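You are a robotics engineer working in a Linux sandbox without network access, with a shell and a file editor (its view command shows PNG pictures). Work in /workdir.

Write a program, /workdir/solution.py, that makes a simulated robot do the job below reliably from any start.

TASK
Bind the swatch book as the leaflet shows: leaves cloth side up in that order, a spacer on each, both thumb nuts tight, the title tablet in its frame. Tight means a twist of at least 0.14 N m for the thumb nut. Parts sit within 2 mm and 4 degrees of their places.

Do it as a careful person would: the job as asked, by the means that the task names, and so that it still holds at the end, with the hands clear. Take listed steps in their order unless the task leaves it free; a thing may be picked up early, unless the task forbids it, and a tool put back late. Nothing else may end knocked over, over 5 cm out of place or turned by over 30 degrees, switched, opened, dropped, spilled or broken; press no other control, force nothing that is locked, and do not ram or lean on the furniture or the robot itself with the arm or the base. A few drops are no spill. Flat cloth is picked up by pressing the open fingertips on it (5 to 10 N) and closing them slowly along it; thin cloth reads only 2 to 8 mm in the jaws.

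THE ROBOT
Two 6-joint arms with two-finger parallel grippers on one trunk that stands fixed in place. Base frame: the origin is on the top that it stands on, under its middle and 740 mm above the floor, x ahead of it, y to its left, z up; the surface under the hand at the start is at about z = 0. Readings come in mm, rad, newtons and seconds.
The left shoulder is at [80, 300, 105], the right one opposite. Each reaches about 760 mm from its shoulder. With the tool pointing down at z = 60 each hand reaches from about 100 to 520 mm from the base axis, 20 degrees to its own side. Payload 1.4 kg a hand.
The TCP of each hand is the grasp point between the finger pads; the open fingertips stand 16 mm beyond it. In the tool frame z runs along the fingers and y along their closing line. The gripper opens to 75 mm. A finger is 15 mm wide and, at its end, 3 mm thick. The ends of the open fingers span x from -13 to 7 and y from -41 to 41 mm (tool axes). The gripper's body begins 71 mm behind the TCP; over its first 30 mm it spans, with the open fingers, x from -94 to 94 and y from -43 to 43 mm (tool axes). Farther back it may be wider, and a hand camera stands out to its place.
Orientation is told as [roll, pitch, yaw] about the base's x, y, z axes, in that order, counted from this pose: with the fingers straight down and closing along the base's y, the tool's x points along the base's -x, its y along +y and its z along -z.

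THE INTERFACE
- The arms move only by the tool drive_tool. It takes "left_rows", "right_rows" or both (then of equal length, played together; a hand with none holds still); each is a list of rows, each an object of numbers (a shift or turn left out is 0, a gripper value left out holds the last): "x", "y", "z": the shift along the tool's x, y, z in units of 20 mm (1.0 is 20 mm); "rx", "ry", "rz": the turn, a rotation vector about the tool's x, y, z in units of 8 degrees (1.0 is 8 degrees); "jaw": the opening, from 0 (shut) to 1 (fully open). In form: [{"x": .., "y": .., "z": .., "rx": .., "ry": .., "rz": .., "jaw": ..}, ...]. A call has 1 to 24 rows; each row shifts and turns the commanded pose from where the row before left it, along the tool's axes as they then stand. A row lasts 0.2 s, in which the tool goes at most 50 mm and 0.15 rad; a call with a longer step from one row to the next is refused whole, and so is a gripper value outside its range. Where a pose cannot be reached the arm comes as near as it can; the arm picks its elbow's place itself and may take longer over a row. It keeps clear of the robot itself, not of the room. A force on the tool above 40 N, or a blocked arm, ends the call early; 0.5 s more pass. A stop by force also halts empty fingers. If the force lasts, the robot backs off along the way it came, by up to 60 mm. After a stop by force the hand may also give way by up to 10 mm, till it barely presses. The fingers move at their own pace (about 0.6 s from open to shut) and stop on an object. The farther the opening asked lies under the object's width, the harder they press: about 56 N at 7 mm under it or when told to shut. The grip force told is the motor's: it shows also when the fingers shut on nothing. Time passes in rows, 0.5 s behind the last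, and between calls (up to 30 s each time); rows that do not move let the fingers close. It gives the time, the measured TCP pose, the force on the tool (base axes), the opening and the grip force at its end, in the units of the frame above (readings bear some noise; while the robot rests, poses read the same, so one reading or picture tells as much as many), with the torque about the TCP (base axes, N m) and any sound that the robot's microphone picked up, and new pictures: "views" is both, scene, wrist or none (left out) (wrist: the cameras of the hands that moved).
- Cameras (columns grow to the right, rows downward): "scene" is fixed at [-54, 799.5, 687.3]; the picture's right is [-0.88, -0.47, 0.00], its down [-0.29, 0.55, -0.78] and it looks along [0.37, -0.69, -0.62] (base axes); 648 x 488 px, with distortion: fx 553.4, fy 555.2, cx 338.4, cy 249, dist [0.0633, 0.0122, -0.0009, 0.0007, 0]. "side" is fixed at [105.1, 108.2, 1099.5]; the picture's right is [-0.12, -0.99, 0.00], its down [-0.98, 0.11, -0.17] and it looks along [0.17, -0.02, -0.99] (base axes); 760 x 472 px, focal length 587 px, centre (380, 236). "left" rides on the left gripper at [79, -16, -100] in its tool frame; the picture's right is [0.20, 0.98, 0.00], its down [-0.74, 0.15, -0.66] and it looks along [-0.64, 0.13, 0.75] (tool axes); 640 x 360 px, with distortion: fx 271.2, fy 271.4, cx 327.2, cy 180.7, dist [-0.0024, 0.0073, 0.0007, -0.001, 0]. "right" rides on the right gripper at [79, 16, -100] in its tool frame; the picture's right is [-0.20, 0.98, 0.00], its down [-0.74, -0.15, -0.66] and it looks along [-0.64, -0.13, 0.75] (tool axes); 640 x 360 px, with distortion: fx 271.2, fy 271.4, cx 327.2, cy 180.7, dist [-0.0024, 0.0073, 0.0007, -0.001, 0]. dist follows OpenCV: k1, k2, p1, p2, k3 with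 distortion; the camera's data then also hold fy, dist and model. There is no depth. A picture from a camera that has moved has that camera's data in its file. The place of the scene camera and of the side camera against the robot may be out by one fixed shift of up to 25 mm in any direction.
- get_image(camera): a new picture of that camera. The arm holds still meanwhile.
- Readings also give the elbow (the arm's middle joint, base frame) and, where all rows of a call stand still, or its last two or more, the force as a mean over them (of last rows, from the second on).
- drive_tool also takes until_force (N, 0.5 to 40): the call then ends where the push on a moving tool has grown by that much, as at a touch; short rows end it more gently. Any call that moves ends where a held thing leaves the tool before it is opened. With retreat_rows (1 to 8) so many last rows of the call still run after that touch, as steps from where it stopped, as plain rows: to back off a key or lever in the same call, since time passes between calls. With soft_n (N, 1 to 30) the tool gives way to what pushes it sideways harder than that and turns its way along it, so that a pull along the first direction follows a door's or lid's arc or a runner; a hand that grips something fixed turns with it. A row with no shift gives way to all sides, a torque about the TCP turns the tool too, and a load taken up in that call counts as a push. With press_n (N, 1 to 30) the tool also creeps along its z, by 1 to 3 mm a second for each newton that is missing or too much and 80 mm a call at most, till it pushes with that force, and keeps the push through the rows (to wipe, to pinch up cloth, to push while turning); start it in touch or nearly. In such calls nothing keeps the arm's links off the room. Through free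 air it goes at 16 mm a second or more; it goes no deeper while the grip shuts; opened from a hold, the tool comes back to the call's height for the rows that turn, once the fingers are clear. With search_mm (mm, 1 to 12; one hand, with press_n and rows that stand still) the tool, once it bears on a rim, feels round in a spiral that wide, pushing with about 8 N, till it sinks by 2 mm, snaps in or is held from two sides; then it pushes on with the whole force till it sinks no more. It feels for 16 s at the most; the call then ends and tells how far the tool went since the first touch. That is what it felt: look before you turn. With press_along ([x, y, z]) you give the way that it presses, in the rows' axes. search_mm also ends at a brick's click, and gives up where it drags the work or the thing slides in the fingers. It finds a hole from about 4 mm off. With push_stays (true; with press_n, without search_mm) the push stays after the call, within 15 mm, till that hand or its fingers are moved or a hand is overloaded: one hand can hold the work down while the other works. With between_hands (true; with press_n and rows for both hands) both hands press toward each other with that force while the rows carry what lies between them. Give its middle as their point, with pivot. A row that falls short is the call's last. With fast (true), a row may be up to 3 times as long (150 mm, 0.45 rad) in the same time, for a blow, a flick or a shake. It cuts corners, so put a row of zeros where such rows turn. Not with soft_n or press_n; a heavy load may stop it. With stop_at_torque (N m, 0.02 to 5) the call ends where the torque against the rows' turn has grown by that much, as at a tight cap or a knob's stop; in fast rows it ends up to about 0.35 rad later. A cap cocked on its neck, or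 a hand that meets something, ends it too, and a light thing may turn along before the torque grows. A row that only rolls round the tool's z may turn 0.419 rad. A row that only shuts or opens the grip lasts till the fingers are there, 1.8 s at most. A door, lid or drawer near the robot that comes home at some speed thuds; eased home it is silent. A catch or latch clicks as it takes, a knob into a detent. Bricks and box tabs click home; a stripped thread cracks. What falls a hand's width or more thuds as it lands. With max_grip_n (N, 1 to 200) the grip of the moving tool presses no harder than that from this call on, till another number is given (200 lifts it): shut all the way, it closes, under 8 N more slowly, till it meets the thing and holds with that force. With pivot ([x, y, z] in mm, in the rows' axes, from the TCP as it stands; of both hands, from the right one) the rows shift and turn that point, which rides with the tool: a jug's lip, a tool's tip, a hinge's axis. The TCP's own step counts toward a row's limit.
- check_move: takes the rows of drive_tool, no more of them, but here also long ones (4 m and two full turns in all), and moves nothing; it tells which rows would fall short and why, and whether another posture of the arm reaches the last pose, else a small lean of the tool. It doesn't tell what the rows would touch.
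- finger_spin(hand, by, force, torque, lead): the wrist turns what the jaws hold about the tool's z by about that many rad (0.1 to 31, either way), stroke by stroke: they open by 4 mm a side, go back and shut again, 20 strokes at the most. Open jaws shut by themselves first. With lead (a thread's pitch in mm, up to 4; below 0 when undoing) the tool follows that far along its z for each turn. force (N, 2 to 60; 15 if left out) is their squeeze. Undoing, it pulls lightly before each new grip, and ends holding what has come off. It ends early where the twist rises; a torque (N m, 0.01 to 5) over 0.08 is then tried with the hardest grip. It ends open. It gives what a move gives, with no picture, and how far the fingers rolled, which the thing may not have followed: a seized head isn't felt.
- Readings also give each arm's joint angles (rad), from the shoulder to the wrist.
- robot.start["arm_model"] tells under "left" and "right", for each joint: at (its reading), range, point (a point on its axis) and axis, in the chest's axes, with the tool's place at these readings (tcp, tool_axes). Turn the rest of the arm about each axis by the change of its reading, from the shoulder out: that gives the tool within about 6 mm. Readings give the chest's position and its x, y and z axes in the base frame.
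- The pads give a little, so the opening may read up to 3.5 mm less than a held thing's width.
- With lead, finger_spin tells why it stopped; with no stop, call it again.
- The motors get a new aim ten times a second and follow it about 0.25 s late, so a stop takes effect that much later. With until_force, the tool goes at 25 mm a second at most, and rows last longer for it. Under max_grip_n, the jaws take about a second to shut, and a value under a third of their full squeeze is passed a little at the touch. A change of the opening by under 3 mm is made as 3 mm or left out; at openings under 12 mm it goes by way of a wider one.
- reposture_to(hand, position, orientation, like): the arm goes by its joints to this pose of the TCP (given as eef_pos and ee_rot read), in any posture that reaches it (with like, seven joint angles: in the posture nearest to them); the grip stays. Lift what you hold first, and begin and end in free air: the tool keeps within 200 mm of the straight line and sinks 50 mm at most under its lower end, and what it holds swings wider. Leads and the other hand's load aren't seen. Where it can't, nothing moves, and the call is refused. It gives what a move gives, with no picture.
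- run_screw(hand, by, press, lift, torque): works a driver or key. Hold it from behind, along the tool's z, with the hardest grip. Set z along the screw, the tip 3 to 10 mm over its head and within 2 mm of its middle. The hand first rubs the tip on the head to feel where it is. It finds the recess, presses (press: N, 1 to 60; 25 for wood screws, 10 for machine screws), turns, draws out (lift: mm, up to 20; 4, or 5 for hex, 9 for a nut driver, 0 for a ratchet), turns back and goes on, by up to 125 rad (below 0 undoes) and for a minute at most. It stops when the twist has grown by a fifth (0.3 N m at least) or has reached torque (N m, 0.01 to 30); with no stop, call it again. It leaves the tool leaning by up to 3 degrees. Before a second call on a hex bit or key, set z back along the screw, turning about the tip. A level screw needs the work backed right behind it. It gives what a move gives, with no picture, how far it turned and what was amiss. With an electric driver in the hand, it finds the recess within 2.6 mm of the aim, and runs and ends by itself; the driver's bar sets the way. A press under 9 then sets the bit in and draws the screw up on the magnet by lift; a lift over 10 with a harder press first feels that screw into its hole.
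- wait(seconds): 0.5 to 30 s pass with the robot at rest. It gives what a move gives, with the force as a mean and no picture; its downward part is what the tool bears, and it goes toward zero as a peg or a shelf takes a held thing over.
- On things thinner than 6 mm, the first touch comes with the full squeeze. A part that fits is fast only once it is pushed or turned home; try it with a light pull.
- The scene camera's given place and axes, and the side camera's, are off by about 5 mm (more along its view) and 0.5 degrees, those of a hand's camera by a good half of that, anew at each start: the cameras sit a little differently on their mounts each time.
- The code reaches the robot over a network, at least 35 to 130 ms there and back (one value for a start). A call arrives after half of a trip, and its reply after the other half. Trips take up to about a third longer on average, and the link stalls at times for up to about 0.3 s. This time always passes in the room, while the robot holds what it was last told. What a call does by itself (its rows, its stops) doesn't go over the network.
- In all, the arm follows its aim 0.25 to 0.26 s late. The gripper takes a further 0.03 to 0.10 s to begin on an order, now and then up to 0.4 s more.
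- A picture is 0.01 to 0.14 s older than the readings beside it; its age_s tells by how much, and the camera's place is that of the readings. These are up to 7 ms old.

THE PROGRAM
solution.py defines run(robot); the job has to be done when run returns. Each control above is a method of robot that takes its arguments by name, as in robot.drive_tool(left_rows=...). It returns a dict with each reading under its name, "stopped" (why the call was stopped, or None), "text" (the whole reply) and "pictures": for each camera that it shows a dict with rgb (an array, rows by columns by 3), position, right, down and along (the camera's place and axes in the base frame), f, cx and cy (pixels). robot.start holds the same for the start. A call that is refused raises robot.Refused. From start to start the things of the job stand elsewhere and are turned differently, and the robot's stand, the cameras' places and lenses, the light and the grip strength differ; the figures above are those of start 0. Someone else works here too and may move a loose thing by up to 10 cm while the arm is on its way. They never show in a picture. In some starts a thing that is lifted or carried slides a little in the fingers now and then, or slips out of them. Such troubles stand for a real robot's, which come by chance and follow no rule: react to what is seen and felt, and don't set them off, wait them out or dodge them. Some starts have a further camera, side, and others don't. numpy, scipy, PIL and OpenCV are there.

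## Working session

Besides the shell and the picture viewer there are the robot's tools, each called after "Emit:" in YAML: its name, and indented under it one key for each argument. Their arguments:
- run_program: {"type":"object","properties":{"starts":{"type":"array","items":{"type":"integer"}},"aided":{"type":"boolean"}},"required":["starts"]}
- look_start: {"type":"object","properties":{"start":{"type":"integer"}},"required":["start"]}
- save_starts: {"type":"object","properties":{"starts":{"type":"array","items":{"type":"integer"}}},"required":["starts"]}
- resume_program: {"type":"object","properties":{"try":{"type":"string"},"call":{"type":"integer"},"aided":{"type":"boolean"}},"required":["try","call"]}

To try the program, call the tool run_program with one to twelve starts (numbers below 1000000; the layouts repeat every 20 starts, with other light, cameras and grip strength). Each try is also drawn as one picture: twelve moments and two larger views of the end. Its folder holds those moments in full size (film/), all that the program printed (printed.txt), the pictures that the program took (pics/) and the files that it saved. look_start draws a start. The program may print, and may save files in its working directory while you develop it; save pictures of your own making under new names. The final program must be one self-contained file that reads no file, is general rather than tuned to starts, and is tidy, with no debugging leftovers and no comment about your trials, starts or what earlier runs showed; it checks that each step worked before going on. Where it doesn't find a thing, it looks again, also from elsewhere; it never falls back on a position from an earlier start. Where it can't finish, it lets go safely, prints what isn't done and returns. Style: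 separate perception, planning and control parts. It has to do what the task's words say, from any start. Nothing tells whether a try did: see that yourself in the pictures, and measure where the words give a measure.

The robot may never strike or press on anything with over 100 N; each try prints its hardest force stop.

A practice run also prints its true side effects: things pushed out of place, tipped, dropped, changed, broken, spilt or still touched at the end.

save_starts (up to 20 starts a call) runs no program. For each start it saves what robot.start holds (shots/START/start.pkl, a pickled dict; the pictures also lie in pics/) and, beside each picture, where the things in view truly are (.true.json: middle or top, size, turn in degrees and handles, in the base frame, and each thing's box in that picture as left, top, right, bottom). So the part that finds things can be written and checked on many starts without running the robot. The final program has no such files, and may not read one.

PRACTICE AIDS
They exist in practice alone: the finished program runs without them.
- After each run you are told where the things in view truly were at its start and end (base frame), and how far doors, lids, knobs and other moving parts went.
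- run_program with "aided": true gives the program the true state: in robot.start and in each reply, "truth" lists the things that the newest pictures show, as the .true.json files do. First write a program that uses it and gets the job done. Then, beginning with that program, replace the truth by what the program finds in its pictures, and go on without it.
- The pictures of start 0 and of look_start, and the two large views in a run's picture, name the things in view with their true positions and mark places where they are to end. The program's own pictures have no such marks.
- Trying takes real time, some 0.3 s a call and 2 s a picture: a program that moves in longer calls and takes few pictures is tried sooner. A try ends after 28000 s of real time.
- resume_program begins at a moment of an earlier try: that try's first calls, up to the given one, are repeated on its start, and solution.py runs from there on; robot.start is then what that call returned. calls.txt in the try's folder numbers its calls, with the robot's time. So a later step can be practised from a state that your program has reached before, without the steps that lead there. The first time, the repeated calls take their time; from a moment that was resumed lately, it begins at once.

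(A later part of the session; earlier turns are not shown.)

```bash
cd /workdir && cat src/6_arm.py
```

```text
# ======================================================================================================
# Control: one arm
# ======================================================================================================

STILL = {"x": 0.0}


def camera_pose(data):
    axes = np.stack([data["right"], data["down"], data["along"]], axis=1)
    return pose(Rotation.from_matrix(axes).as_matrix(), data["position"])


def row_between(start, end):
    step = inverse(start) @ end
    values = np.r_[step[:3, 3] / 20, turn_vector(step[:3, :3]) / (8 * DEG)]
    return dict(zip(("x", "y", "z", "rx", "ry", "rz"), values.tolist()))


def rows_along(poses, pace):
    """Rows through these poses, each at most pace mm long."""
    rows = []
    for start, end in zip(poses, poses[1:]):
        twist = twist_between(start, end)
        count = int(max(length(twist[:3]) / pace, length(twist[3:]) / min(0.13, pace / 100))) + 1
        steps = [nudged(start, twist * k / count) for k in range(count + 1)]
        rows += [row_between(a, b) for a, b in zip(steps, steps[1:])]
    return rows


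def roll_rows(angle, pace):
    count = int(abs(angle) / pace) + 1
    return [{"rz": float(angle / count / (8 * DEG))}] * count


class Arm:
    """An arm with its gripper and camera. Its poses are true ones, as far as the calibration knows."""

    def __init__(self, robot, side):
        self.robot, self.side = robot, side
        self.chain = Chain(robot.start["arm_model"][side], np.array(robot.start["chest position"]))
        self.calibration = Calibration(self.chain)
        self.load, self.grip = None, None  # the held body and its pose in the tool's frame
        self.bite = 0.0  # the opening at which the jaws took it
        self.note(robot.start)
        self.mount = self.told_mount = inverse(self.read_pose) @ camera_pose(robot.start["pictures"][side])

    def note(self, reply):
        """Takes in the readings of a reply."""
        reading = {key[len(self.side) + 1:]: value for key, value in reply.items() if key.startswith(self.side)}
        self.reply = reply
        self.opening, self.joints = reading["gripper_width"], np.array(reading["joint angles"])[JOINTS]
        rotation = Rotation.from_euler("xyz", reading["ee_rot"]).as_matrix() @ FINGERS_DOWN
        self.note_pose(pose(rotation, reading["eef_pos"]))

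    def note_pose(self, read_pose):
        joints = self.chain.solve(read_pose, self.joints)
        self.read_pose, self.joints = read_pose, self.joints if joints is None else joints
        if self.load:
            self.load.pose = self.pose @ self.grip

    @property
    def pose(self):
        return self.calibration.tool(self.joints)

    @property
    def foot(self):
        return self.chain.points[0] + self.calibration.state[6:9]

    def bearing(self, point):
        return np.arctan2(*(point - self.foot)[1::-1])

    def reaches(self, target, margin=0.06):
        joints = self.calibration.joints_for(target)
        return joints is not None and self.chain.margin(joints) > margin

    def joints_for(self, target):
        """Joint angles for a pose, or for one close to it if it lies just beyond a joint's limit."""
        joints = self.calibration.joints_for(target)
        if joints is None or self.chain.margin(joints) < -0.15:
            raise Trouble(f"the {self.side} arm does not reach {target[:3, 3].round()}")
        return np.clip(joints, *(self.chain.limits + (0.01, -0.01)).T)

    def miss(self, target):
        """How far the tool is from a pose: the larger of mm and degrees."""
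        error = twist_between(self.pose, target)
        return max(length(error[:3]), length(error[3:]) / DEG)

    def drive(self, rows, **options):
        """Plays rows; tells whether they ran to their end."""
        for first in range(0, len(rows), 24):
            self.note(self.robot.drive_tool(**{self.side + "_rows": rows[first:first + 24]}, **options))
            if self.load and self.opening < self.bite - 6:
                raise Lost(self.forget_load(), "slipped out of the fingers")
            if self.reply["stopped"]:
                return False
        return True

    def follow(self, targets, pace):
        """Goes straight from pose to pose."""
        goals = [self.chain.forward(self.joints_for(target))[0] for target in targets]
        return self.drive(rows_along([self.read_pose] + goals, pace) + [STILL])

    def move(self, target, pace=25.0):
        return self.follow([target], pace)

    def lowest(self, tool):
        """The least height of fingertips and load at a pose."""
        points = [(x, y, FINGERTIP) for x in (-13, 7) for y in (-41, 41)]
        points = np.vstack([points, carry(self.grip, self.load.skeleton)]) if self.load else points
        return carry(tool, points)[:, 2].min()

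    def lifted(self, tool, height):
        """A pose, raised till fingertips and load are above a height."""
        return shifted(tool, UP * max(0.0, height - self.lowest(tool)))

    def raised(self, joints, height):
        """Joint angles with the shoulder turned up till fingertips and load are above a height."""
        joints = joints.copy()
        while self.lowest(self.calibration.tool(joints)) < height - 2 and joints[1] > self.chain.limits[1, 0] + 0.02:
            joints[1] -= 0.01
        return joints

    def swing(self, goal, height):
        """Goes to joint angles by turning all joints evenly, above a height."""
        count = int(np.abs(goal - self.joints).max() / 0.07) + 1
        steps = np.linspace(self.joints, goal, count + 1)[1:]
        path = [self.chain.forward(self.raised(joints, height))[0] for joints in steps]
        return self.drive(rows_along([self.read_pose] + path, 45.0))

    def settle(self, target, tolerance=1.0, tries=4):
        """Moves to a pose and corrects what the soft joints leave over."""
        for _ in range(tries):
            error = twist_between(self.pose, target)
            if max(length(error[:2]), abs(error[2]) / 2, length(error[3:]) / DEG) < tolerance:
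                break
            self.move(target)

    def home_in(self, target, tolerances=np.inf):
        """Corrects the aim by ever smaller shares of what is left, as each stop scatters a little, and goes on till
        one of them falls within tolerances along the tool's axes."""
        for count, share in enumerate([1.0, 0.7, 0.5] + [0.4] * 24):
            if count > 3 and np.all(np.abs(carry(inverse(target), self.pose[:3, 3])) < tolerances):
                break
            self.move(nudged(self.pose, share * twist_between(self.pose, target)), 8)

    def shift(self, vector, pace=15.0):
        """Shifts the command, whether or not the hand can follow."""
        return self.move(shifted(self.pose, vector), pace)

    def set_jaws(self, opening, force=200):
        self.drive([{"jaw": float(np.clip(opening / FULL_OPENING, 0, 1))}], max_grip_n=force)

    def roll(self, angle, pace=0.4):
        """Turns the wrist alone, clockwise as seen from behind the fingers."""
        return self.drive(roll_rows(angle, pace))

    def stroke(self, angle):
        """Rolls while bearing down a little, so as not to lift the work; tells whether it ran free."""
        return self.drive([{"z": 0.15}] + roll_rows(angle, 0.4), stop_at_torque=0.12)

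    def twist(self):
        """The steady torque against a clockwise turn of fingers that point down, the wrist's friction included."""
        self.drive([STILL] * 6)
        readings = [self.reply[self.side + "_ft_torque"][2]]
        for _ in range(2):
            self.drive([STILL] * 3)
            readings.append(self.reply[self.side + "_ft_torque"][2])
        return np.mean(readings)

    def hold(self, part):
        self.load, self.grip, self.bite = part, inverse(self.pose) @ part.pose, self.opening
        self.grip = shifted(self.grip, (0, -carry(self.grip, part.middle)[1], 0))  # the jaws centre it
        part.held = True

    def holding(self, place, height=0.0):
        """The pose at which the tool holds its load at a height over a place."""
        return shifted(place, UP * height) @ inverse(self.grip)

    def forget_load(self):
        part, self.load = self.load, None
        part.held = False
        return part

    def snapshot(self):
        data = self.robot.get_image(camera=self.side)["pictures"][self.side]
        self.note_pose(camera_pose(data) @ inverse(self.told_mount))
        return data

    def calibrate_mount(self):
        """Finds how the camera sits from the fingers that it sees."""
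        covariance = np.diag(np.r_[[3.5] * 3, [0.3 * DEG] * 3] ** 2)
        for opening in (30, FULL_OPENING):
            self.set_jaws(opening)
            picture = Picture(self.snapshot(), self.mount)
            picture.covered[int(picture.centre[1] + 0.33 * picture.focal[1]):] = 1
            hand = Body("hand", hand_shape(self.opening), np.eye(4))
            fit = Fit([picture], covariance, [hand])
            fit.search_camera([hand])
            fit.refine()
            self.mount, covariance = picture.pose, fit.covariance + 0.01 * covariance
```

```bash
cd /workdir && cat src/7_handling.py
```

```text
# ======================================================================================================
# Control: handling the parts
# ======================================================================================================

GRIP_FORCE, SPIN_FORCE = 35, 22
TIGHT = 0.19  # N m beyond the twist of a nut that runs free
WRIST_SWING = 1.97
NUT_PUSH, SHEET_PUSH = 6.0, 9.0  # how far below the posts' top the arm aims
LIFT = 5.0  # how far above it the arm has to aim to come clear again
HOVER = 5.2  # the tablet is let go this high over the frame's floor
# Offsets along the tool's x and y at which a part is tried over the posts
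AIMS = ((0, 0), (-0.9, 0), (0, -0.8), (0.9, 0), (0, 0.8), (-1.9, 0), (1.9, 0), (-1.4, -0.8), (-1.4, 0.8), (0, -1.6))
NUT_AIMS = tuple((x + 0.7, y - 0.2) for x, y in AIMS)  # the hand drifts the other way as it comes down

# Slacks
PLAY = ((0.7, 0.7, 0.3), (0.1, 0.1, 0.4))
ON_POSTS = ((0.5, 0.5, 1.5), (1.0, 1.0, 0.7))
IN_FRAME = ((1.5, 1.5, 1.5), (4.0, 2.0, 2.0))


def is_centred(place):
    return length(place[:2, 3]) < 3


def sheet_is_on(places):
    return carry(places[-1], [(x, 0, 0) for x in POSTS])[:, 2].max() < -3


def nut_is_on(places):
    """A nut sinks only a little before it is turned, so its height is also compared with the earlier tries."""
    heights = [place[2, 3] for place in places]
    return is_centred(places[-1]) and heights[-1] < max(-0.6, max(heights) - 0.9)


class Handling:
    """Steps that move parts. Each checks its outcome and raises Trouble where that is wrong."""

    def __init__(self, scene, planner, arms):
        self.scene, self.planner, self.arms = scene, planner, arms

    def rise(self, arm):
        target = arm.lifted(arm.pose, TRAVEL_HEIGHT)
        if not arm.reaches(target, -0.1):
            arm.swing(arm.raised(arm.joints, TRAVEL_HEIGHT), 0)
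        elif target[2, 3] > arm.pose[2, 3] + 3:
            arm.move(target)

    def park(self, arm):
        side = np.sign(arm.foot[1])
        rest = tool_pose((arm.foot[0] + 200, arm.foot[1] + side * 60, 150), side * 0.3)
        if length(arm.pose[:3, 3] - rest[:3, 3]) > 40:
            self.rise(arm)
            arm.swing(arm.joints_for(rest), TRAVEL_HEIGHT)

    def travel(self, arm, target):
        """Goes over all that stands on the board to above a pose, the other arm out of the way."""
        for other in self.arms:
            if other is not arm:
                self.park(other)
        self.rise(arm)
        over = arm.lifted(target, TRAVEL_HEIGHT)
        goal = arm.raised(arm.joints_for(over if arm.reaches(over, -0.15) else target), TRAVEL_HEIGHT)
        for _ in range(2):
            if not arm.swing(goal, TRAVEL_HEIGHT):
                break
            if arm.miss(arm.calibration.tool(goal)) < 25:
                return
        raise Trouble(f"the {arm.side} arm did not get to {target[:3, 3].round()}")

    def go_to_view(self, arm, tool):
        self.travel(arm, tool)
        if arm.opening < FULL_OPENING - 4:
            arm.set_jaws(FULL_OPENING)

    def view(self, arm, tool):
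        self.go_to_view(arm, tool)
        return self.scene.look(arm)

    def confirm(self, arm, part, slack=NEAR):
        """Looks at a part and measures it; it has to be about where it was thought to be."""
        expected, picture = part.position, self.scene.look(arm)
        seen = self.scene.measure([picture], part, slack)
        if not seen and part.kind != "nut":
            seen = self.scene.measure([picture], part, ASKEW)
        if not seen or length(part.position - expected) > 4:
            raise Lost(part, "is not where it was")
        part.found, part.gone = True, False
        return picture

    def check_load(self, arm):
        picture, load = self.scene.look(arm), arm.load
        if load.slide > SLID if load.kind == "nut" else load.support <= SEEN:
            raise Trouble(f"the {load.name} has slid in the fingers")
        return picture

    def pick(self, arm, part, grip):
        def over(height):
            return shifted(part.pose @ inverse(grip), UP * height)

        self.travel(arm, over(40))
        arm.set_jaws(part.width + JAW_ROOM)
        arm.move(over(40))
        self.confirm(arm, part)
        arm.settle(over(14), 1.5)
        self.confirm(arm, part)
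        arm.settle(over(14), 1.5)
        arm.move(over(0), 8)
        arm.settle(over(0), 0.6, 2)
        arm.set_jaws(0, GRIP_FORCE)
        if not part.width * np.cos(cant(part, part.pose)) - 4 < arm.opening < part.width + 2:
            arm.set_jaws(part.width + JAW_ROOM)
            raise Lost(part, "was not between the jaws")
        arm.hold(part)
        arm.shift(UP * 20, 10)
        self.check_load(arm)

    def let_go(self, arm, place):
        """Opens the jaws over the place where the load comes to lie, and withdraws."""
        part = arm.forget_load()
        part.pose = place
        arm.set_jaws(part.width + JAW_ROOM)
        arm.shift(UP * 40)
        return part

    def put_down(self, arm, spot):
        def over(height):
            return arm.holding(self.planner.release_place(arm.load, spot, arm.grip), height)

        self.travel(arm, over(20))
        arm.move(over(20))
        self.scene.look(arm)
        arm.move(over(5), 10)
        if arm.miss(over(5)) < 7:  # or else it has met something, and is left lying on that
            arm.settle(over(0.5), 1.0, 2)
        if arm.miss(over(0.5)) > 18:
            raise Trouble(f"the {arm.load.name} did not get down to its spot")
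        part = self.let_go(arm, spot)
        if tilt(spot) > 2 * DEG or part.kind == "nut":  # it may tip or roll
            part.lose()
        else:
            self.confirm(arm, part)

    def approach(self, arm, place):
        """Brings the load to just over a place, and gives a picture from there."""
        self.travel(arm, arm.holding(place))
        self.check_load(arm)
        arm.move(arm.holding(place, 9))
        arm.settle(arm.holding(place, 4), 1.2, 2)
        return self.check_load(arm)

    def posts_top(self, goal):
        return shifted(goal, UP * (self.scene.back_cover.position[2] + POST_TOP - goal[2, 3]))

    def press(self, arm, top, aside, depth):
        """Aims the load from just over the posts' top and makes for a depth below it, which takes the soft arm a few
        newtons at most. Gives the pose that the load gets to, counted from the top."""
        arm.home_in(arm.holding(top, 2.5) @ flat(*aside))
        arm.shift(-UP * (arm.load.position[2] - top[2, 3] + depth), 2.5)
        self.check_load(arm)
        return inverse(top) @ arm.load.pose

    def insert(self, arm, top, aims, depth, is_on):
        """Presses the load over the posts at one aim after the other, till is_on holds for the poses it got to."""
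        places = []
        for aside in aims:
            places.append(self.press(arm, top, aside, depth))
            if is_on(places):
                return
            arm.shift(UP * (depth + LIFT), 5)
        raise Trouble(f"the {arm.load.name} did not go on")

    def thread(self, arm, goal):
        """Slips the held part over the posts, down to its goal."""
        part, base, top = arm.load, self.scene.back_cover, self.posts_top(goal)
        self.approach(arm, top)
        self.insert(arm, top, AIMS, SHEET_PUSH, sheet_is_on)
        arm.move(arm.holding(self.planner.release_place(part, goal, arm.grip), 0.5), 8)
        self.let_go(arm, goal)
        picture = self.confirm(arm, part, ON_POSTS)
        if part.position[2] - goal[2, 3] > 1.8:
            raise Trouble(f"the {part.name} hangs on the posts")
        part.pose = flat(*part.position[:2], goal[2, 3], heading(part.pose))
        self.scene.measure([picture], base, base.slack)

    def gauge(self, arm, top):
        """Feels how far the held nut is from the camera, by setting its rim on the post's top."""
        for aside in (-4.5, -5.5, -6.5):
            place = self.press(arm, top, (aside, 0), NUT_PUSH)
            arm.shift(UP * (NUT_PUSH + LIFT) - 3 * arm.pose[:3, 0], 5)  # aside, so that it can't slip onto the thread
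            if not is_centred(place) and abs(place[2, 3]) < 4:
                sight = (carry(arm.grip, arm.load.middle) - arm.mount[:3, 3]) * (1, 0, 1)
                arm.grip = shifted(arm.grip, sight * place[2, 3] / sight[2])
                return
        raise Trouble("the nut did not meet its post")

    def screw(self, arm, goal):
        """Sets the held nut on its post and turns it tight."""
        top = self.posts_top(goal)
        before = self.approach(arm, top)
        self.gauge(arm, top)
        self.insert(arm, top, NUT_AIMS, NUT_PUSH, nut_is_on)
        if self.scene.look(arm).resemblance(before, carry(arm.load.pose, UP * 12)) < 0.9:
            raise Trouble("the nut has tipped in the fingers")
        nut = arm.forget_load()
        nut.pose, nut.fitted = goal, True
        try:
            arm.stroke(1.0)  # only far enough to catch the thread, as the grip may be off centre
            self.regrip(arm, nut)
            self.tighten(arm, nut)
        finally:
            arm.set_jaws(nut.width + JAW_ROOM)
            arm.shift(UP * 40)

    def tighten(self, arm, nut):
        """Runs down the nut that the jaws hold, stroke by stroke, and then pulls it tight."""
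        idle, turned = [], 0.0
        for _ in range(24):
            start = arm.joints[5]
            ran_free = arm.stroke(1.07 * (start + WRIST_SWING))
            turned += start - arm.joints[5]
            if ran_free and len(idle) < 5:
                idle.append(arm.twist())
            if ran_free or arm.joints[5] < -0.7:
                self.regrip(arm, nut)
            if not ran_free and idle and turned > 5.5 * np.pi:
                twist = self.pull_tight(arm, np.median(idle))
                if twist >= TIGHT:
                    print(f"A thumb nut is tight at {twist:.2f} N m.")
                    return
        raise Trouble("a nut does not get tight")

    def regrip(self, arm, nut):
        """Lets go of a nut on its post, turns the wrist back above it and takes it again."""
        arm.set_jaws(nut.width + JAW_ROOM)
        arm.shift(UP * 25)
        arm.roll(1.07 * (arm.joints[5] - WRIST_SWING))
        self.scene.look(arm)
        tool = tool_at_tips(nut.position + UP * 5.5, tool_yaw(arm.pose), 0)
        arm.settle(shifted(tool, UP * 22), 3.0, 2)
        arm.move(tool, 8)
        arm.settle(tool, 0.9, 3)
        arm.set_jaws(0, SPIN_FORCE)
        if arm.opening < nut.width - 4:
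            nut.fitted = False
            raise Lost(nut, "has come off its post")

    def pull_tight(self, arm, idle):
        """Turns on in small steps with the hardest grip; gives the twist that it reaches beyond the idle one."""
        arm.set_jaws(0)
        start, twist = arm.joints[5], 0.0
        while twist < TIGHT and arm.joints[5] > max(start - 1.2, -WRIST_SWING):
            if not arm.roll(np.clip(TIGHT - twist, 0.04, 0.12), 0.06):
                break
            twist = arm.twist() - idle
        return twist

    def grope(self, arm, nut, cover):
        """Feels along the cover for a nut that has fallen on its brass, where it hardly shows, and takes it off."""
        for place, tool in self.planner.grips_along(arm, cover):
            self.travel(arm, tool)
            arm.set_jaws(cover.width + JAW_ROOM)
            self.scene.look(arm)
            arm.settle(shifted(tool, UP * 12), 1.5)
            arm.settle(tool)
            arm.set_jaws(8, GRIP_FORCE)  # a post is thinner
            if 11 < arm.opening < nut.width + 2:
                self.scene.enter(nut, place)
                arm.hold(nut)
                return self.clear(arm)
            arm.set_jaws(cover.width + JAW_ROOM)

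    def seat(self, arm, goal, cover):
        """Lets the held tablet sink into its frame from just above the rim, and nudges it in if it catches there."""
        offset = inverse(cover.pose) @ goal
        self.scene.measure([self.approach(arm, shifted(goal, UP * (FRAME_RIM - FRAME_FLOOR)))], cover, PLAY)
        arm.home_in(arm.holding(cover.pose @ offset, HOVER))
        self.scene.measure([self.check_load(arm)], cover, PLAY)
        goal = cover.pose @ offset
        arm.home_in(arm.holding(goal, HOVER), (0.35, 0.35, 1.3))
        tablet = self.let_go(arm, goal)
        for _ in range(4):
            if self.is_seated(tablet, goal):
                return
            self.nudge(goal, np.pi / 2, TABLET[0])
            self.nudge(goal, 0, TABLET[1])
        if not self.is_seated(tablet, goal):
            raise Lost(tablet, "is not seated in its frame")

    def is_seated(self, tablet, goal):
        """Looks from several sides whether the tablet lies in its frame or on the rim."""
        tablet.found = False  # so that it doesn't mislead the cameras
        pictures = [self.view(*view) for view in self.planner.views_of(tablet.centre, 100)]
        tablet.pose, tablet.found = goal, True
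        if not self.scene.measure(pictures, tablet, IN_FRAME) or length((tablet.position - goal[:3, 3])[:2]) > 4:
            raise Lost(tablet, "is not at its frame")
        return lies_at(tablet, goal)

    def nudge(self, goal, yaw, width):
        """Straddles the tablet with the fingertips just over its seated top, and narrows the jaws gently. That pushes
        an edge off the rim, and passes over a tablet that has dropped in."""
        arm, tool = self.planner.straddle(goal, yaw)
        self.travel(arm, tool)
        arm.set_jaws(width + JAW_ROOM)
        for height in (30, 8):
            arm.settle(shifted(tool, UP * height), 1.0, 3)
            self.scene.look(arm)
        arm.home_in(tool, (3.0, 0.4, 0.7))
        arm.set_jaws(width - 3, 6)
        arm.set_jaws(width + JAW_ROOM)
        arm.shift(UP * 30)

    def clear(self, arm):
        """Lifts the hand, and lays what it still holds on a free spot."""
        self.rise(arm)
        if arm.load:
            self.put_down(arm, self.planner.refuge(arm))
```

```bash
cd /workdir && cat src/3a_scene.py src/3b_finder.py
```

```text
# ======================================================================================================
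# Perception: the scene
# ======================================================================================================

SEEN = 0.5  # the share of a body's edges that has to show
CLOSE, FAR = 270.0, 480.0  # distances from the camera
SLID = 2.8  # a nut that is this far from its place in the fingers has slid
LEVEL_AXES = np.eye(3)[:2]

# Slacks
NEAR = ((3.0, 3.0, 0.05), (0.05, 0.05, 2.5))
ASKEW = ((4.0, 4.0, 4.0), (6.0, 4.0, 3.5))
GRIPPED = ((0.6, 0.4, 0.6), (0.6, 0.5, 0.5))
SLIPPED = ((4.0, 1.0, 3.0), (3.0, 7.0, 2.0))


@functools.lru_cache(maxsize=None)
def hand_model(opening):
    return Body("hand", hand_shape(opening), np.eye(4))


class Scene:
    """What is known of the things on the table. The binding board anchors it."""

    def __init__(self):
        self.board = self.back_cover = self.leaflet = None
        self.parts = [Part("leaf", cloth) for cloth in CLOTHS]
        self.parts += [Part(kind) for kind in ["front cover"] + ["spacer"] * len(CLOTHS) + ["tablet", "nut", "nut"]]
        self.fixtures = [Body("trunk", [Cylinder(0, 60, (0, 300), "finger")], np.eye(4))]
        self.entered = set()

    def anchor(self, book):
        self.board = Body("board", board_shape(), book)
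        self.back_cover = Body("back cover", back_cover_shape(), shifted(book, UP * BOARD_TOP),
                               ((0.3, 0.3, 0.05), (0.05, 0.05, 0.15)))
        for part in self.parts:
            part.pose = book

    @property
    def bodies(self):
        return [self.board, self.back_cover] + [part for part in self.parts if part.found]

    def enter(self, part, place):
        """Notes where a part lies, and the riser under it if it is first seen on one."""
        if part.kind in ("spacer", "tablet") and place[:3, 0] @ part.pose[:3, 0] < 0:  # both its ends look alike
            place = place @ flat(yaw=np.pi)
        part.pose, part.found, part.gone = place, True, False
        if part not in self.entered and abs(place[2, 3] - RISER_TOP) < 1 and self.level_under(part, place) == BOARD_TOP:
            self.fixtures.append(Body("riser", riser_shape(part.kind), place))
        self.entered.add(part)

    def over_board(self, points, inset=0.0):
        x, y, _ = np.moveaxis(carry(inverse(self.board.pose), points), -1, 0)
        return np.min([x - BOARD_X[0], BOARD_X[1] - x, y - BOARD_Y[0], BOARD_Y[1] - y], axis=0) > inset

    def floor(self, point):
        return BOARD_TOP * self.over_board(point)

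    def level_under(self, part, place):
        """The height of the highest other thing under a part's middle."""
        others = [body for body in self.bodies if body is not part and not body.held]
        foot = carry(place, part.middle) * (1, 1, 0)
        way = cast_rays(others, foot + UP * 1000, foot[None])[0][0]
        return round(max(0.0, 1000 * (1 - way)), 1)

    def glance(self, arm):
        """A picture with the camera's place as the arm knows it, and the covariance of that."""
        data = arm.snapshot()
        camera, covariance = arm.calibration.expect(arm.joints, arm.mount)
        picture = Picture(data, camera)
        picture.cover(hand_model(round(arm.opening)).at(camera @ inverse(arm.mount)), 3)
        return picture, covariance

    def fit_camera(self, picture, covariance):
        """Fits the camera of a copy of a picture to the things that lie still."""
        poses = {body: body.pose for body in self.bodies}
        landmarks = [body for body in poses if not body.held]
        fit = Fit([copy.copy(picture)], covariance, landmarks, self.bodies)
        fit.search_camera(landmarks)
        if np.trace(covariance[:3, :3]) > 25 or np.trace(covariance[3:, 3:]) > DEG ** 2:
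            fit.search_camera(landmarks, 0.3)
        fit.refine()
        for body, place in poses.items():
            body.pose = place
        return fit

    def look(self, arm):
        """Takes a picture, fixes the camera's place from it, measures what the arm holds and notes what has gone."""
        picture, covariance = self.glance(arm)
        if arm.load:
            arm.load.pose = picture.pose @ inverse(arm.mount) @ arm.grip
            self.measure_load(picture, arm.load, arm.pose[:3, 2])
            arm.grip = arm.mount @ inverse(picture.pose) @ arm.load.pose
        fit = self.fit_camera(picture, covariance)
        if fit.share < 0.35 and fit.total > 300 and self.follow_board(picture, covariance):
            if arm.load:
                raise Trouble("the board has been moved")
            fit = self.fit_camera(picture, covariance)
        if fit.share < 0.8:  # the arm may be farther off than it usually is
            wider = self.fit_camera(picture, covariance + Calibration.DOUBT)
            if wider.share > max(fit.share + 0.08, 0.65) and wider.total > 100:
                arm.calibration.doubt()
                fit = wider
        if fit.share > 0.45:
            picture = fit.picture
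            arm.calibration.learn(arm.joints, arm.mount, picture.pose, fit.covariance)
            for part in self.parts:
                hardly_shows = fit.count.get(part, 0) > 25 and fit.support[part] < 0.2
                if hardly_shows and not part.fitted and picture.shows_well(part, 380):
                    part.lose()
        if arm.load:
            arm.load.pose = picture.pose @ inverse(arm.mount) @ arm.grip
        return picture

    def follow_board(self, picture, covariance):
        """Tells whether a picture shows the board off its place, and then moves it there with all that lies on it."""
        trial, fits = copy.copy(picture), []
        for shift in itertools.product(range(-90, 91, 30), repeat=2):
            trial.pose = flat(*shift) @ picture.pose
            fits.append(self.fit_camera(trial, covariance + spread(np.eye(4), (10, 10, 0), (0, 0, 2))))
        fit = max(fits, key=lambda other: other.share * (other.total > 300))
        if fit.share < 0.58 or fit.total <= 300:
            return False
        place = picture.pose @ inverse(fit.picture.pose) @ self.board.pose
        motion = flat(*place[:2, 3], 0, heading(place)) @ inverse(self.board.pose)
        risers = [body for body in self.fixtures if body.name == "riser"]
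        for body in [body for body in self.bodies + risers if self.over_board(body.centre)]:
            body.pose = motion @ body.pose
        return True

    def try_pose(self, pictures, body, place, slack):
        """Fits one body from a guess; gives the share of its edges that then show, and its pose."""
        trial = body.at(place)
        trial.slack = slack
        fit = Fit(pictures, np.eye(6) * 1e-10, [trial], [other for other in self.bodies if other is not body] + [trial])
        fit.search_body(trial)
        fit.refine()
        return fit.support[trial] * min(1.0, fit.count[trial] / 25), trial.pose

    def silhouette(self, picture, nut):
        near = [body for body in self.bodies if length(body.centre - nut.centre) < 200]
        return Silhouette(picture, nut.centre, [body for body in near if body.shape is not nut.shape])

    def trace(self, pictures, nut, axes):
        """Shifts a nut along some axes till it covers the brass in the pictures; gives how well, and its pose."""
        for _ in range(5):
            silhouettes = [self.silhouette(picture, nut) for picture in pictures]
            slopes = np.vstack([silhouette.project(nut.centre + axes).T for silhouette in silhouettes])
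            misses = np.concatenate([silhouette.miss(nut) for silhouette in silhouettes])
            nut = nut.at(shifted(nut.pose, np.linalg.lstsq(slopes, misses, rcond=None)[0] @ axes))
        overlap = np.mean([silhouette.overlap(nut) for silhouette in silhouettes])
        return (1.5 * overlap - 0.5) * (np.abs(misses).mean() < 1.5), nut.pose

    def measure_nut(self, picture, nut, downward):
        """A held nut's distance from the camera hardly shows. A small offset is taken to lie across the line of
        sight, a large one to be a slide down the fingers."""
        sight = unit(nut.centre - picture.eye)
        nut.support, place = self.trace([picture], nut, unit(downward - sight * (downward @ sight))[None])
        nut.slide = length(place[:3, 3] - nut.position) * (nut.support > SEEN)
        if nut.slide > SLID:
            nut.pose = self.trace([picture], nut, downward[None])[1]
        elif nut.support > 0.87:
            nut.pose = place

    def measure_load(self, picture, load, downward):
        if load.kind == "nut":
            return self.measure_nut(picture, load, downward)
        firm, slipped = (self.try_pose([picture], load, load.pose, slack) for slack in (GRIPPED, SLIPPED))
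        load.support, place = slipped if slipped[0] > firm[0] + 0.1 else firm
        if load.support > SEEN:
            load.pose = place

    def measure(self, pictures, body, slack=NEAR):
        """Updates a body's pose if it shows near it."""
        body.support, place = self.trace(pictures, body, LEVEL_AXES) if body.name == "nut" else (0.0, None)
        if body.support <= SEEN:
            body.support, place = self.try_pose(pictures, body, body.pose, slack)
        if body.support > SEEN:
            body.pose = place
        return body.support > SEEN


# ======================================================================================================
# Perception: finding things, and reading the leaflet
# ======================================================================================================

ROUGH = ((4.0, 4.0, 0.05), (0.05, 0.05, 3.5))
NUT_STANCES = np.array([0, 52, 90, 180]) * DEG  # the tilts at which a nut comes to rest
LEAFLET_LEAN = 30 * DEG
LEAFLET_CLOTHS = ((88, 219), (-45, 220), (-178, 221), (88, 133), (-45, 133))  # of each leaf that a panel adds


def tone(rgb):
    return np.log(np.add(rgb, 8.0)) @ OPPONENT.T


def likeness(tones, colour):
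    """How well tones fit a colour, from 0 to 1. Brightness and saturation may differ more than hue."""
    hue = (tone(colour) - tone(COLOURS["paper"]))[1:]
    along = unit(hue + 1e-6)
    error = tones - tone(colour)
    parts = (error[..., 0] / 0.45, error[..., 1:] @ along / (0.07 + 0.25 * length(hue)),
             error[..., 1:] @ (-along[1], along[0]) / (0.06 + 0.08 * length(hue)))
    return np.exp(-0.5 * sum(part ** 2 for part in parts))


def template(body):
    """Points on a body's outline seen from above, and points inside it by colour, all counted from its middle."""
    corners = (body.skeleton - body.middle)[:, :2]
    hull = corners[ConvexHull(corners).vertices]
    hull = np.vstack([hull, hull[:1]])
    way = np.r_[0, np.cumsum(length(np.diff(hull, axis=0)))]
    outline = np.transpose([np.interp(np.linspace(0, way[-1], 28, endpoint=False), way, axis) for axis in hull.T])
    inside = np.vstack([outline * (0.9, 0.7), outline * (0.8, 0.2)])
    colours = cast_rays([body.at(np.eye(4))], body.middle + UP * 5000, np.c_[inside, np.zeros(56)] + body.middle)[1]
    kinds, index, counts = np.unique(colours, axis=0, return_inverse=True, return_counts=True)
    return outline, [(tuple(kinds[k]), inside[index.ravel() == k]) for k in np.flatnonzero(counts >= 6)]


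def slid(part, place, eye, level):
    """A part's place moved along the line of sight to a level."""
    sight = carry(place, part.middle) - eye
    return shifted(place, sight * (level - place[2, 3]) / sight[2])


class PlanView:
    """A picture redrawn as seen from above, with its colours balanced on the board."""

    CELL, CELLS, LEVEL = 2.5, 340, 13.0

    def __init__(self, picture, over_board):
        steps = (np.arange(self.CELLS) - self.CELLS / 2) * self.CELL
        self.points = np.stack(np.meshgrid(steps + picture.eye[0], steps + picture.eye[1], self.LEVEL, indexing="ij"),
                               axis=-1)[:, :, 0]
        pixels = picture.project(self.points)
        self.shown = picture.shows(pixels) & (length(self.points - picture.eye) < 500)
        self.tones = tone(picture.colours(pixels))
        board = self.shown & (over_board(self.points) if over_board else True)
        for _ in range(8):
            weights = likeness(self.tones[board], COLOURS["board"])
            self.tones -= weights @ (self.tones[board] - tone(COLOURS["board"])) / (weights.sum() + 20)
        self.best_likeness = np.max([likeness(self.tones, colour) for colour in COLOURS.values()], axis=0) + 0.02
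        slopes = np.gradient(cv2.GaussianBlur(self.tones * (1, 1.5, 1.5), (0, 0), 0.8), axis=(0, 1))
        self.edges = cv2.dilate(np.clip(length(np.dstack(slopes)) / 0.07 - 0.4, 0, 1), np.ones((3, 3)))

    def mean(self, values, cells, offsets):
        """The mean of a map over points around each of some cells; 0 where too few of them show."""
        rows, columns = np.moveaxis(np.clip(cells[:, None] + (offsets / self.CELL).round().astype(int),
                                            0, self.CELLS - 1), -1, 0)
        shown = self.shown[rows, columns]
        return (values[rows, columns] * shown).sum(axis=1) / np.maximum(shown.sum(axis=1), 0.7 * len(offsets))

    def candidates(self, body, count=5):
        """Scores, middles and yaws of places where a body may lie."""
        outline, areas = template(body)
        maps = [likeness(self.tones, colour) ** 2 / self.best_likeness * self.shown for colour, _ in areas]
        reach = np.ones((int(body.size / 2 / self.CELL) | 1,) * 2)
        cells = np.argwhere(self.shown & np.all([cv2.dilate(values, reach) > 0.4 for values in maps], axis=0))
        cells = cells[cells.sum(axis=1) % 2 == 0]
        yaws = np.arange(0, 360 if len(areas) > 1 else 180 if body.size > 30 else 1, 6) * DEG
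        scores = np.zeros((len(yaws), len(cells)))
        for score, yaw in zip(scores, yaws):
            turned, alive = turn(UP * yaw)[:2, :2].T, np.arange(len(cells))
            score[:] = 1
            for values, (_, inside) in zip(maps, areas):
                score[alive] *= self.mean(values, cells[alive], inside @ turned) ** (1 / len(areas))
                alive = np.flatnonzero(score > 0.2)
            score[score <= 0.2] = 0
            score[alive] *= self.mean(self.edges, cells[alive], outline @ turned) ** 2
            if len(areas) == 1 and body.name != "spacer":  # a spacer has the table's colour
                score[alive] *= (1 - self.mean(maps[0], cells[alive], (outline + 9 * unit(outline)) @ turned)) ** 2
        found, best = [], scores.max(axis=0)
        while len(found) < count and len(best) and best.max() > 0.2:
            k = best.argmax()
            found.append((best[k], self.points[tuple(cells[k])], yaws[scores[:, k].argmax()]))
            best[length(cells - cells[k]) * self.CELL < min(body.size * 0.8, 35)] = 0
        return found


class Finder:
    """Finds the board, the parts and the leaflet in pictures and enters them in the scene."""

    def __init__(self, scene):
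        self.scene = scene

    def find_book(self, arm):
        """Ties an arm to the scene if the back cover shows in its place on the board. The first arm anchors it."""
        picture, _ = self.scene.glance(arm)
        cover, fits = Body("back cover", back_cover_shape(), np.eye(4)), []
        for _, middle, yaw in PlanView(picture, None).candidates(cover, 2):
            orbit = np.eye(6)  # the camera is mostly off by a turn about what it shows
            orbit[:3, 3:] = np.cross(picture.eye - middle, np.eye(3))
            covariance = orbit @ spread(np.eye(4), (6, 6, 10), (3, 3, 3)) @ orbit.T
            for book in (flat(*middle[:2], 0, yaw + half) @ flat(-cover.middle[0]) for half in (0, np.pi)):
                bodies = [Body("board", board_shape(), book), cover.at(shifted(book, UP * BOARD_TOP))]
                fits.append(Fit([copy.copy(picture)], covariance, bodies))
                for scale in (1.0, 0.5, 0.2):
                    fits[-1].search_camera(bodies, scale)
                fits[-1].refine()
        fit = max(fits, key=lambda trial: min(trial.support.values()), default=None)
        if fit is None or min(fit.support.values()) < 0.65:
            return False
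        book, seen = fit.bodies[0].pose, fit.picture.pose
        if not self.scene.board:
            yaw = twist_between(seen, picture.pose)[5]
            self.scene.anchor(flat(*picture.eye[:2], 0, yaw) @ flat(*-seen[:2, 3]) @ book)
        arm.calibration.learn(arm.joints, arm.mount, self.scene.board.pose @ inverse(book) @ seen, 4 * fit.covariance)
        return True

    def find_parts(self, pictures):
        """Enters the missing parts that show in two or more pictures; nuts, and parts that lie on others, only from
        close ones. Gives the points where such pictures are lacking, the likeliest first."""
        missing, hints = [part for part in self.scene.parts if not part.found], []
        for picture in pictures if missing else ():
            picture.plan = picture.plan or PlanView(picture, self.scene.over_board)
        for name in dict.fromkeys(part.name for part in missing):
            alike = [part for part in missing if part.name == name]
            candidates = [(score, self.covers(picture, middle), picture, middle, yaw) for picture in pictures
                          for score, middle, yaw in picture.plan.candidates(alike[0])]
            candidates.sort(key=lambda candidate: 0.4 * candidate[1] - candidate[0])
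            for score, overlaps, picture, middle, yaw in candidates[:len(pictures) * len(alike) + 4]:
                if not alike or self.is_known(picture, alike[0], middle) or self.is_printed(picture, middle):
                    continue
                support, place = self.first_fit(picture, alike[0], middle, yaw)
                trial, distance = alike[0].at(place), CLOSE if overlaps or name == "nut" else FAR
                views = [view for view in pictures if view.shows_well(trial, distance)]
                if support > 0.3 and len(views) < 2:
                    hints.append((score * support * (0.5 if overlaps else 1), name, trial.centre))
                elif support > 0.3:
                    place = self.locate(views, trial, 0.65 if overlaps else 0.55)
                    if place is not None:
                        self.scene.enter(alike.pop(0), place)
        lacking = {part.name for part in missing if not part.found}
        return [hint for hint in sorted(hints, key=lambda hint: -hint[0]) if hint[1] in lacking]

    def covers(self, picture, point):
        """Whether a known thing, the board aside, shows at a point."""
        return bool(np.isfinite(cast_rays(self.scene.bodies[1:], picture.eye, point[None])[0][0]))

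    def is_printed(self, picture, point):
        """Whether a point lies behind the leaflet, which shows pictures of the parts."""
        return cast_rays([self.scene.leaflet], picture.eye, point[None])[0][0] < 1.03

    def find_again(self, pictures, part):
        """Enters a part that has gone if it lies where it was, or right under there."""
        fallen = flat(*part.position[:2], self.scene.level_under(part, part.pose), heading(part.pose))
        for guess in (part.pose, fallen) if pictures and part.kind != "nut" else ():
            support, place = self.scene.try_pose(pictures, part, guess, NEAR)
            if support > 0.75:
                return self.scene.enter(part, place)

    def is_known(self, picture, part, point):
        """Whether a point lies in line with a found part of the same name."""
        sight = unit(point - picture.eye)
        return any(length(np.cross(other.centre - picture.eye, sight)) < 0.6 * part.width
                   for other in self.scene.parts if other.found and other.name == part.name)

    def first_fit(self, picture, part, point, yaw):
        """Fits a part where the line of sight to a point meets what is known."""
        to_table = picture.eye[2] / (picture.eye - point)[2]
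        way = min(cast_rays(self.scene.bodies, picture.eye, point[None])[0][0], to_table)
        level = (picture.eye + way * (point - picture.eye))[2]
        guess = flat(*point, yaw) @ flat(*-part.middle * (1, 1, 1.5))
        guess = slid(part, guess, picture.eye, level + (4 if level < RISER_TOP and part.kind != "nut" else 0))
        return self.scene.try_pose([picture], part, guess, ROUGH)

    def locate(self, views, part, needed):
        """The pose of a part if it shows near its guessed one in most views, or None."""
        sightings = [(view, *self.scene.try_pose([view], part, part.pose, ROUGH)) for view in views]
        sightings = sorted(sightings, key=lambda sighting: -sighting[1])[:max(2, len(views) * 3 // 4)]
        if sightings[-1][1] < 0.3:
            return None
        views, supports, places = zip(*sightings)
        if part.kind == "nut":
            support, place = self.fit_stance(views, part, places)
        else:
            scatter, place = self.fit_level(views, part, places)
            support = np.mean(supports) * (scatter < 2.5)
            if support < 0.8 and all(view.shows_well(part, CLOSE) for view in views):
                askew = self.scene.try_pose(views, part, place, ASKEW)
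                support, place = askew if askew[0] > support + 0.12 else (support, place)
        sunken = min(body.distance(part.at(place).points()).min() for body in self.scene.bodies)
        return place if support > needed and sunken > -2.5 else None

    def fit_level(self, views, part, places):
        """Lays a flat part on the level on which the views agree best; gives their scatter and its pose."""
        levels = {self.scene.level_under(part, part.pose), self.scene.floor(part.centre)}
        trials = []
        for level in levels | ({RISER_TOP} if self.scene.over_board(part.centre) else set()):
            laid = np.array([slid(part, place, view.eye, level) for view, place in zip(views, places)])
            middle = np.median(laid[:, :3, 3], axis=0)
            scatter = np.median(length(laid[:, :3, 3] - middle)) - 0.4 * (level == RISER_TOP)
            trials.append((scatter, flat(*middle, heading(laid.mean(axis=0)))))
        return min(trials, key=lambda trial: trial[0])

    def fit_stance(self, views, nut, places):
        """Stands a nut in the way that fits its silhouettes best; gives how well, and its pose."""
        level, trials = self.scene.level_under(nut, nut.pose), []
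        silhouettes = [self.scene.silhouette(view, nut.at(place)) for view, place in zip(views, places)]
        for angle in NUT_STANCES:
            for yaw in np.arange(0, 360, 10 if 0 < angle < np.pi else 360) * DEG:
                turned = flat(yaw=yaw) @ pose(turn((0, angle, 0)))
                head = carry(turned, UP * NUT_HEAD)
                height = level + head[2] - carry(turned, nut.skeleton)[:, 2].min()
                feet = [slid(nut, place, view.eye, height - NUT_HEAD)[:3, 3] for view, place in zip(views, places)]
                trial = nut.at(shifted(turned, np.mean(feet, axis=0) + UP * NUT_HEAD - head))
                score = np.mean([silhouette.overlap(trial) for silhouette in silhouettes]) + 0.025 * (angle == 0)
                if angle == np.pi:
                    bore = np.mean([silhouette.is_dark_at(trial.position) for silhouette in silhouettes])
                    score += 0.4 * (bore - 0.5)
                trials.append((score, trial))
        return self.scene.trace(views, max(trials, key=lambda trial: trial[0])[1], LEVEL_AXES)

    def read_leaflet(self, picture):
        """The cloths in the leaflet's order, or None. The leaflet leans along one of the board's long sides."""
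        book = self.scene.board.pose
        side = np.sign(book[:3, 1] @ picture.pose[:3, 2])
        foot = book @ flat(np.mean(BOARD_X), BOARD_Y[int(side > 0)], BOARD_TOP, side * np.pi / 2)
        places = np.array([foot @ flat(back, 0, 0, yaw * DEG) @ pose(turn((0, LEAFLET_LEAN, 0))) @ flat(0, aside, up)
                           for back in range(-5, 50, 9) for yaw in (-4, 0, 4)
                           for aside in range(-120, 121, 4) for up in (-6, -3, 0, 3, 6)])
        samples = np.array([[(0, y + dy, z + dz) for dy, dz in ((-9, -2), (0, -2.5), (0, 2.5), (9, 2), (0, 20))]
                            for y, z in LEAFLET_CLOTHS]).reshape(-1, 3)
        pixels = picture.project(samples @ places[:, :3, :3].transpose(0, 2, 1) + places[:, None, :3, 3])
        tones = tone(picture.colours(pixels)).reshape(len(places), 5, 5, 3)
        hues = (tones[:, :, :4] - tones[:, :, 4:])[..., 1:]
        cloths = np.array([tone(COLOURS[cloth]) - tone(COLOURS["paper"]) for cloth in CLOTHS])[:, 1:]
        errors = length(hues[:, :, :, None] - 1.2 * cloths) / length(cloths)
        shown = picture.shows(pixels).reshape(-1, 5, 5).all(axis=2)
        fits = np.exp(-2 * errors ** 2).mean(axis=2) * shown[..., None]
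        orders = np.array(list(itertools.permutations(range(5))))
        scores = fits[:, np.arange(5), orders].min(axis=2)
        place, order = np.unravel_index(scores.argmax(), scores.shape)
        if scores.max() < 0.35:
            return None
        self.scene.leaflet = Body("leaflet", leaflet_shape(), places[place])
        self.scene.fixtures.append(self.scene.leaflet)
        return [CLOTHS[k] for k in orders[order]]
```

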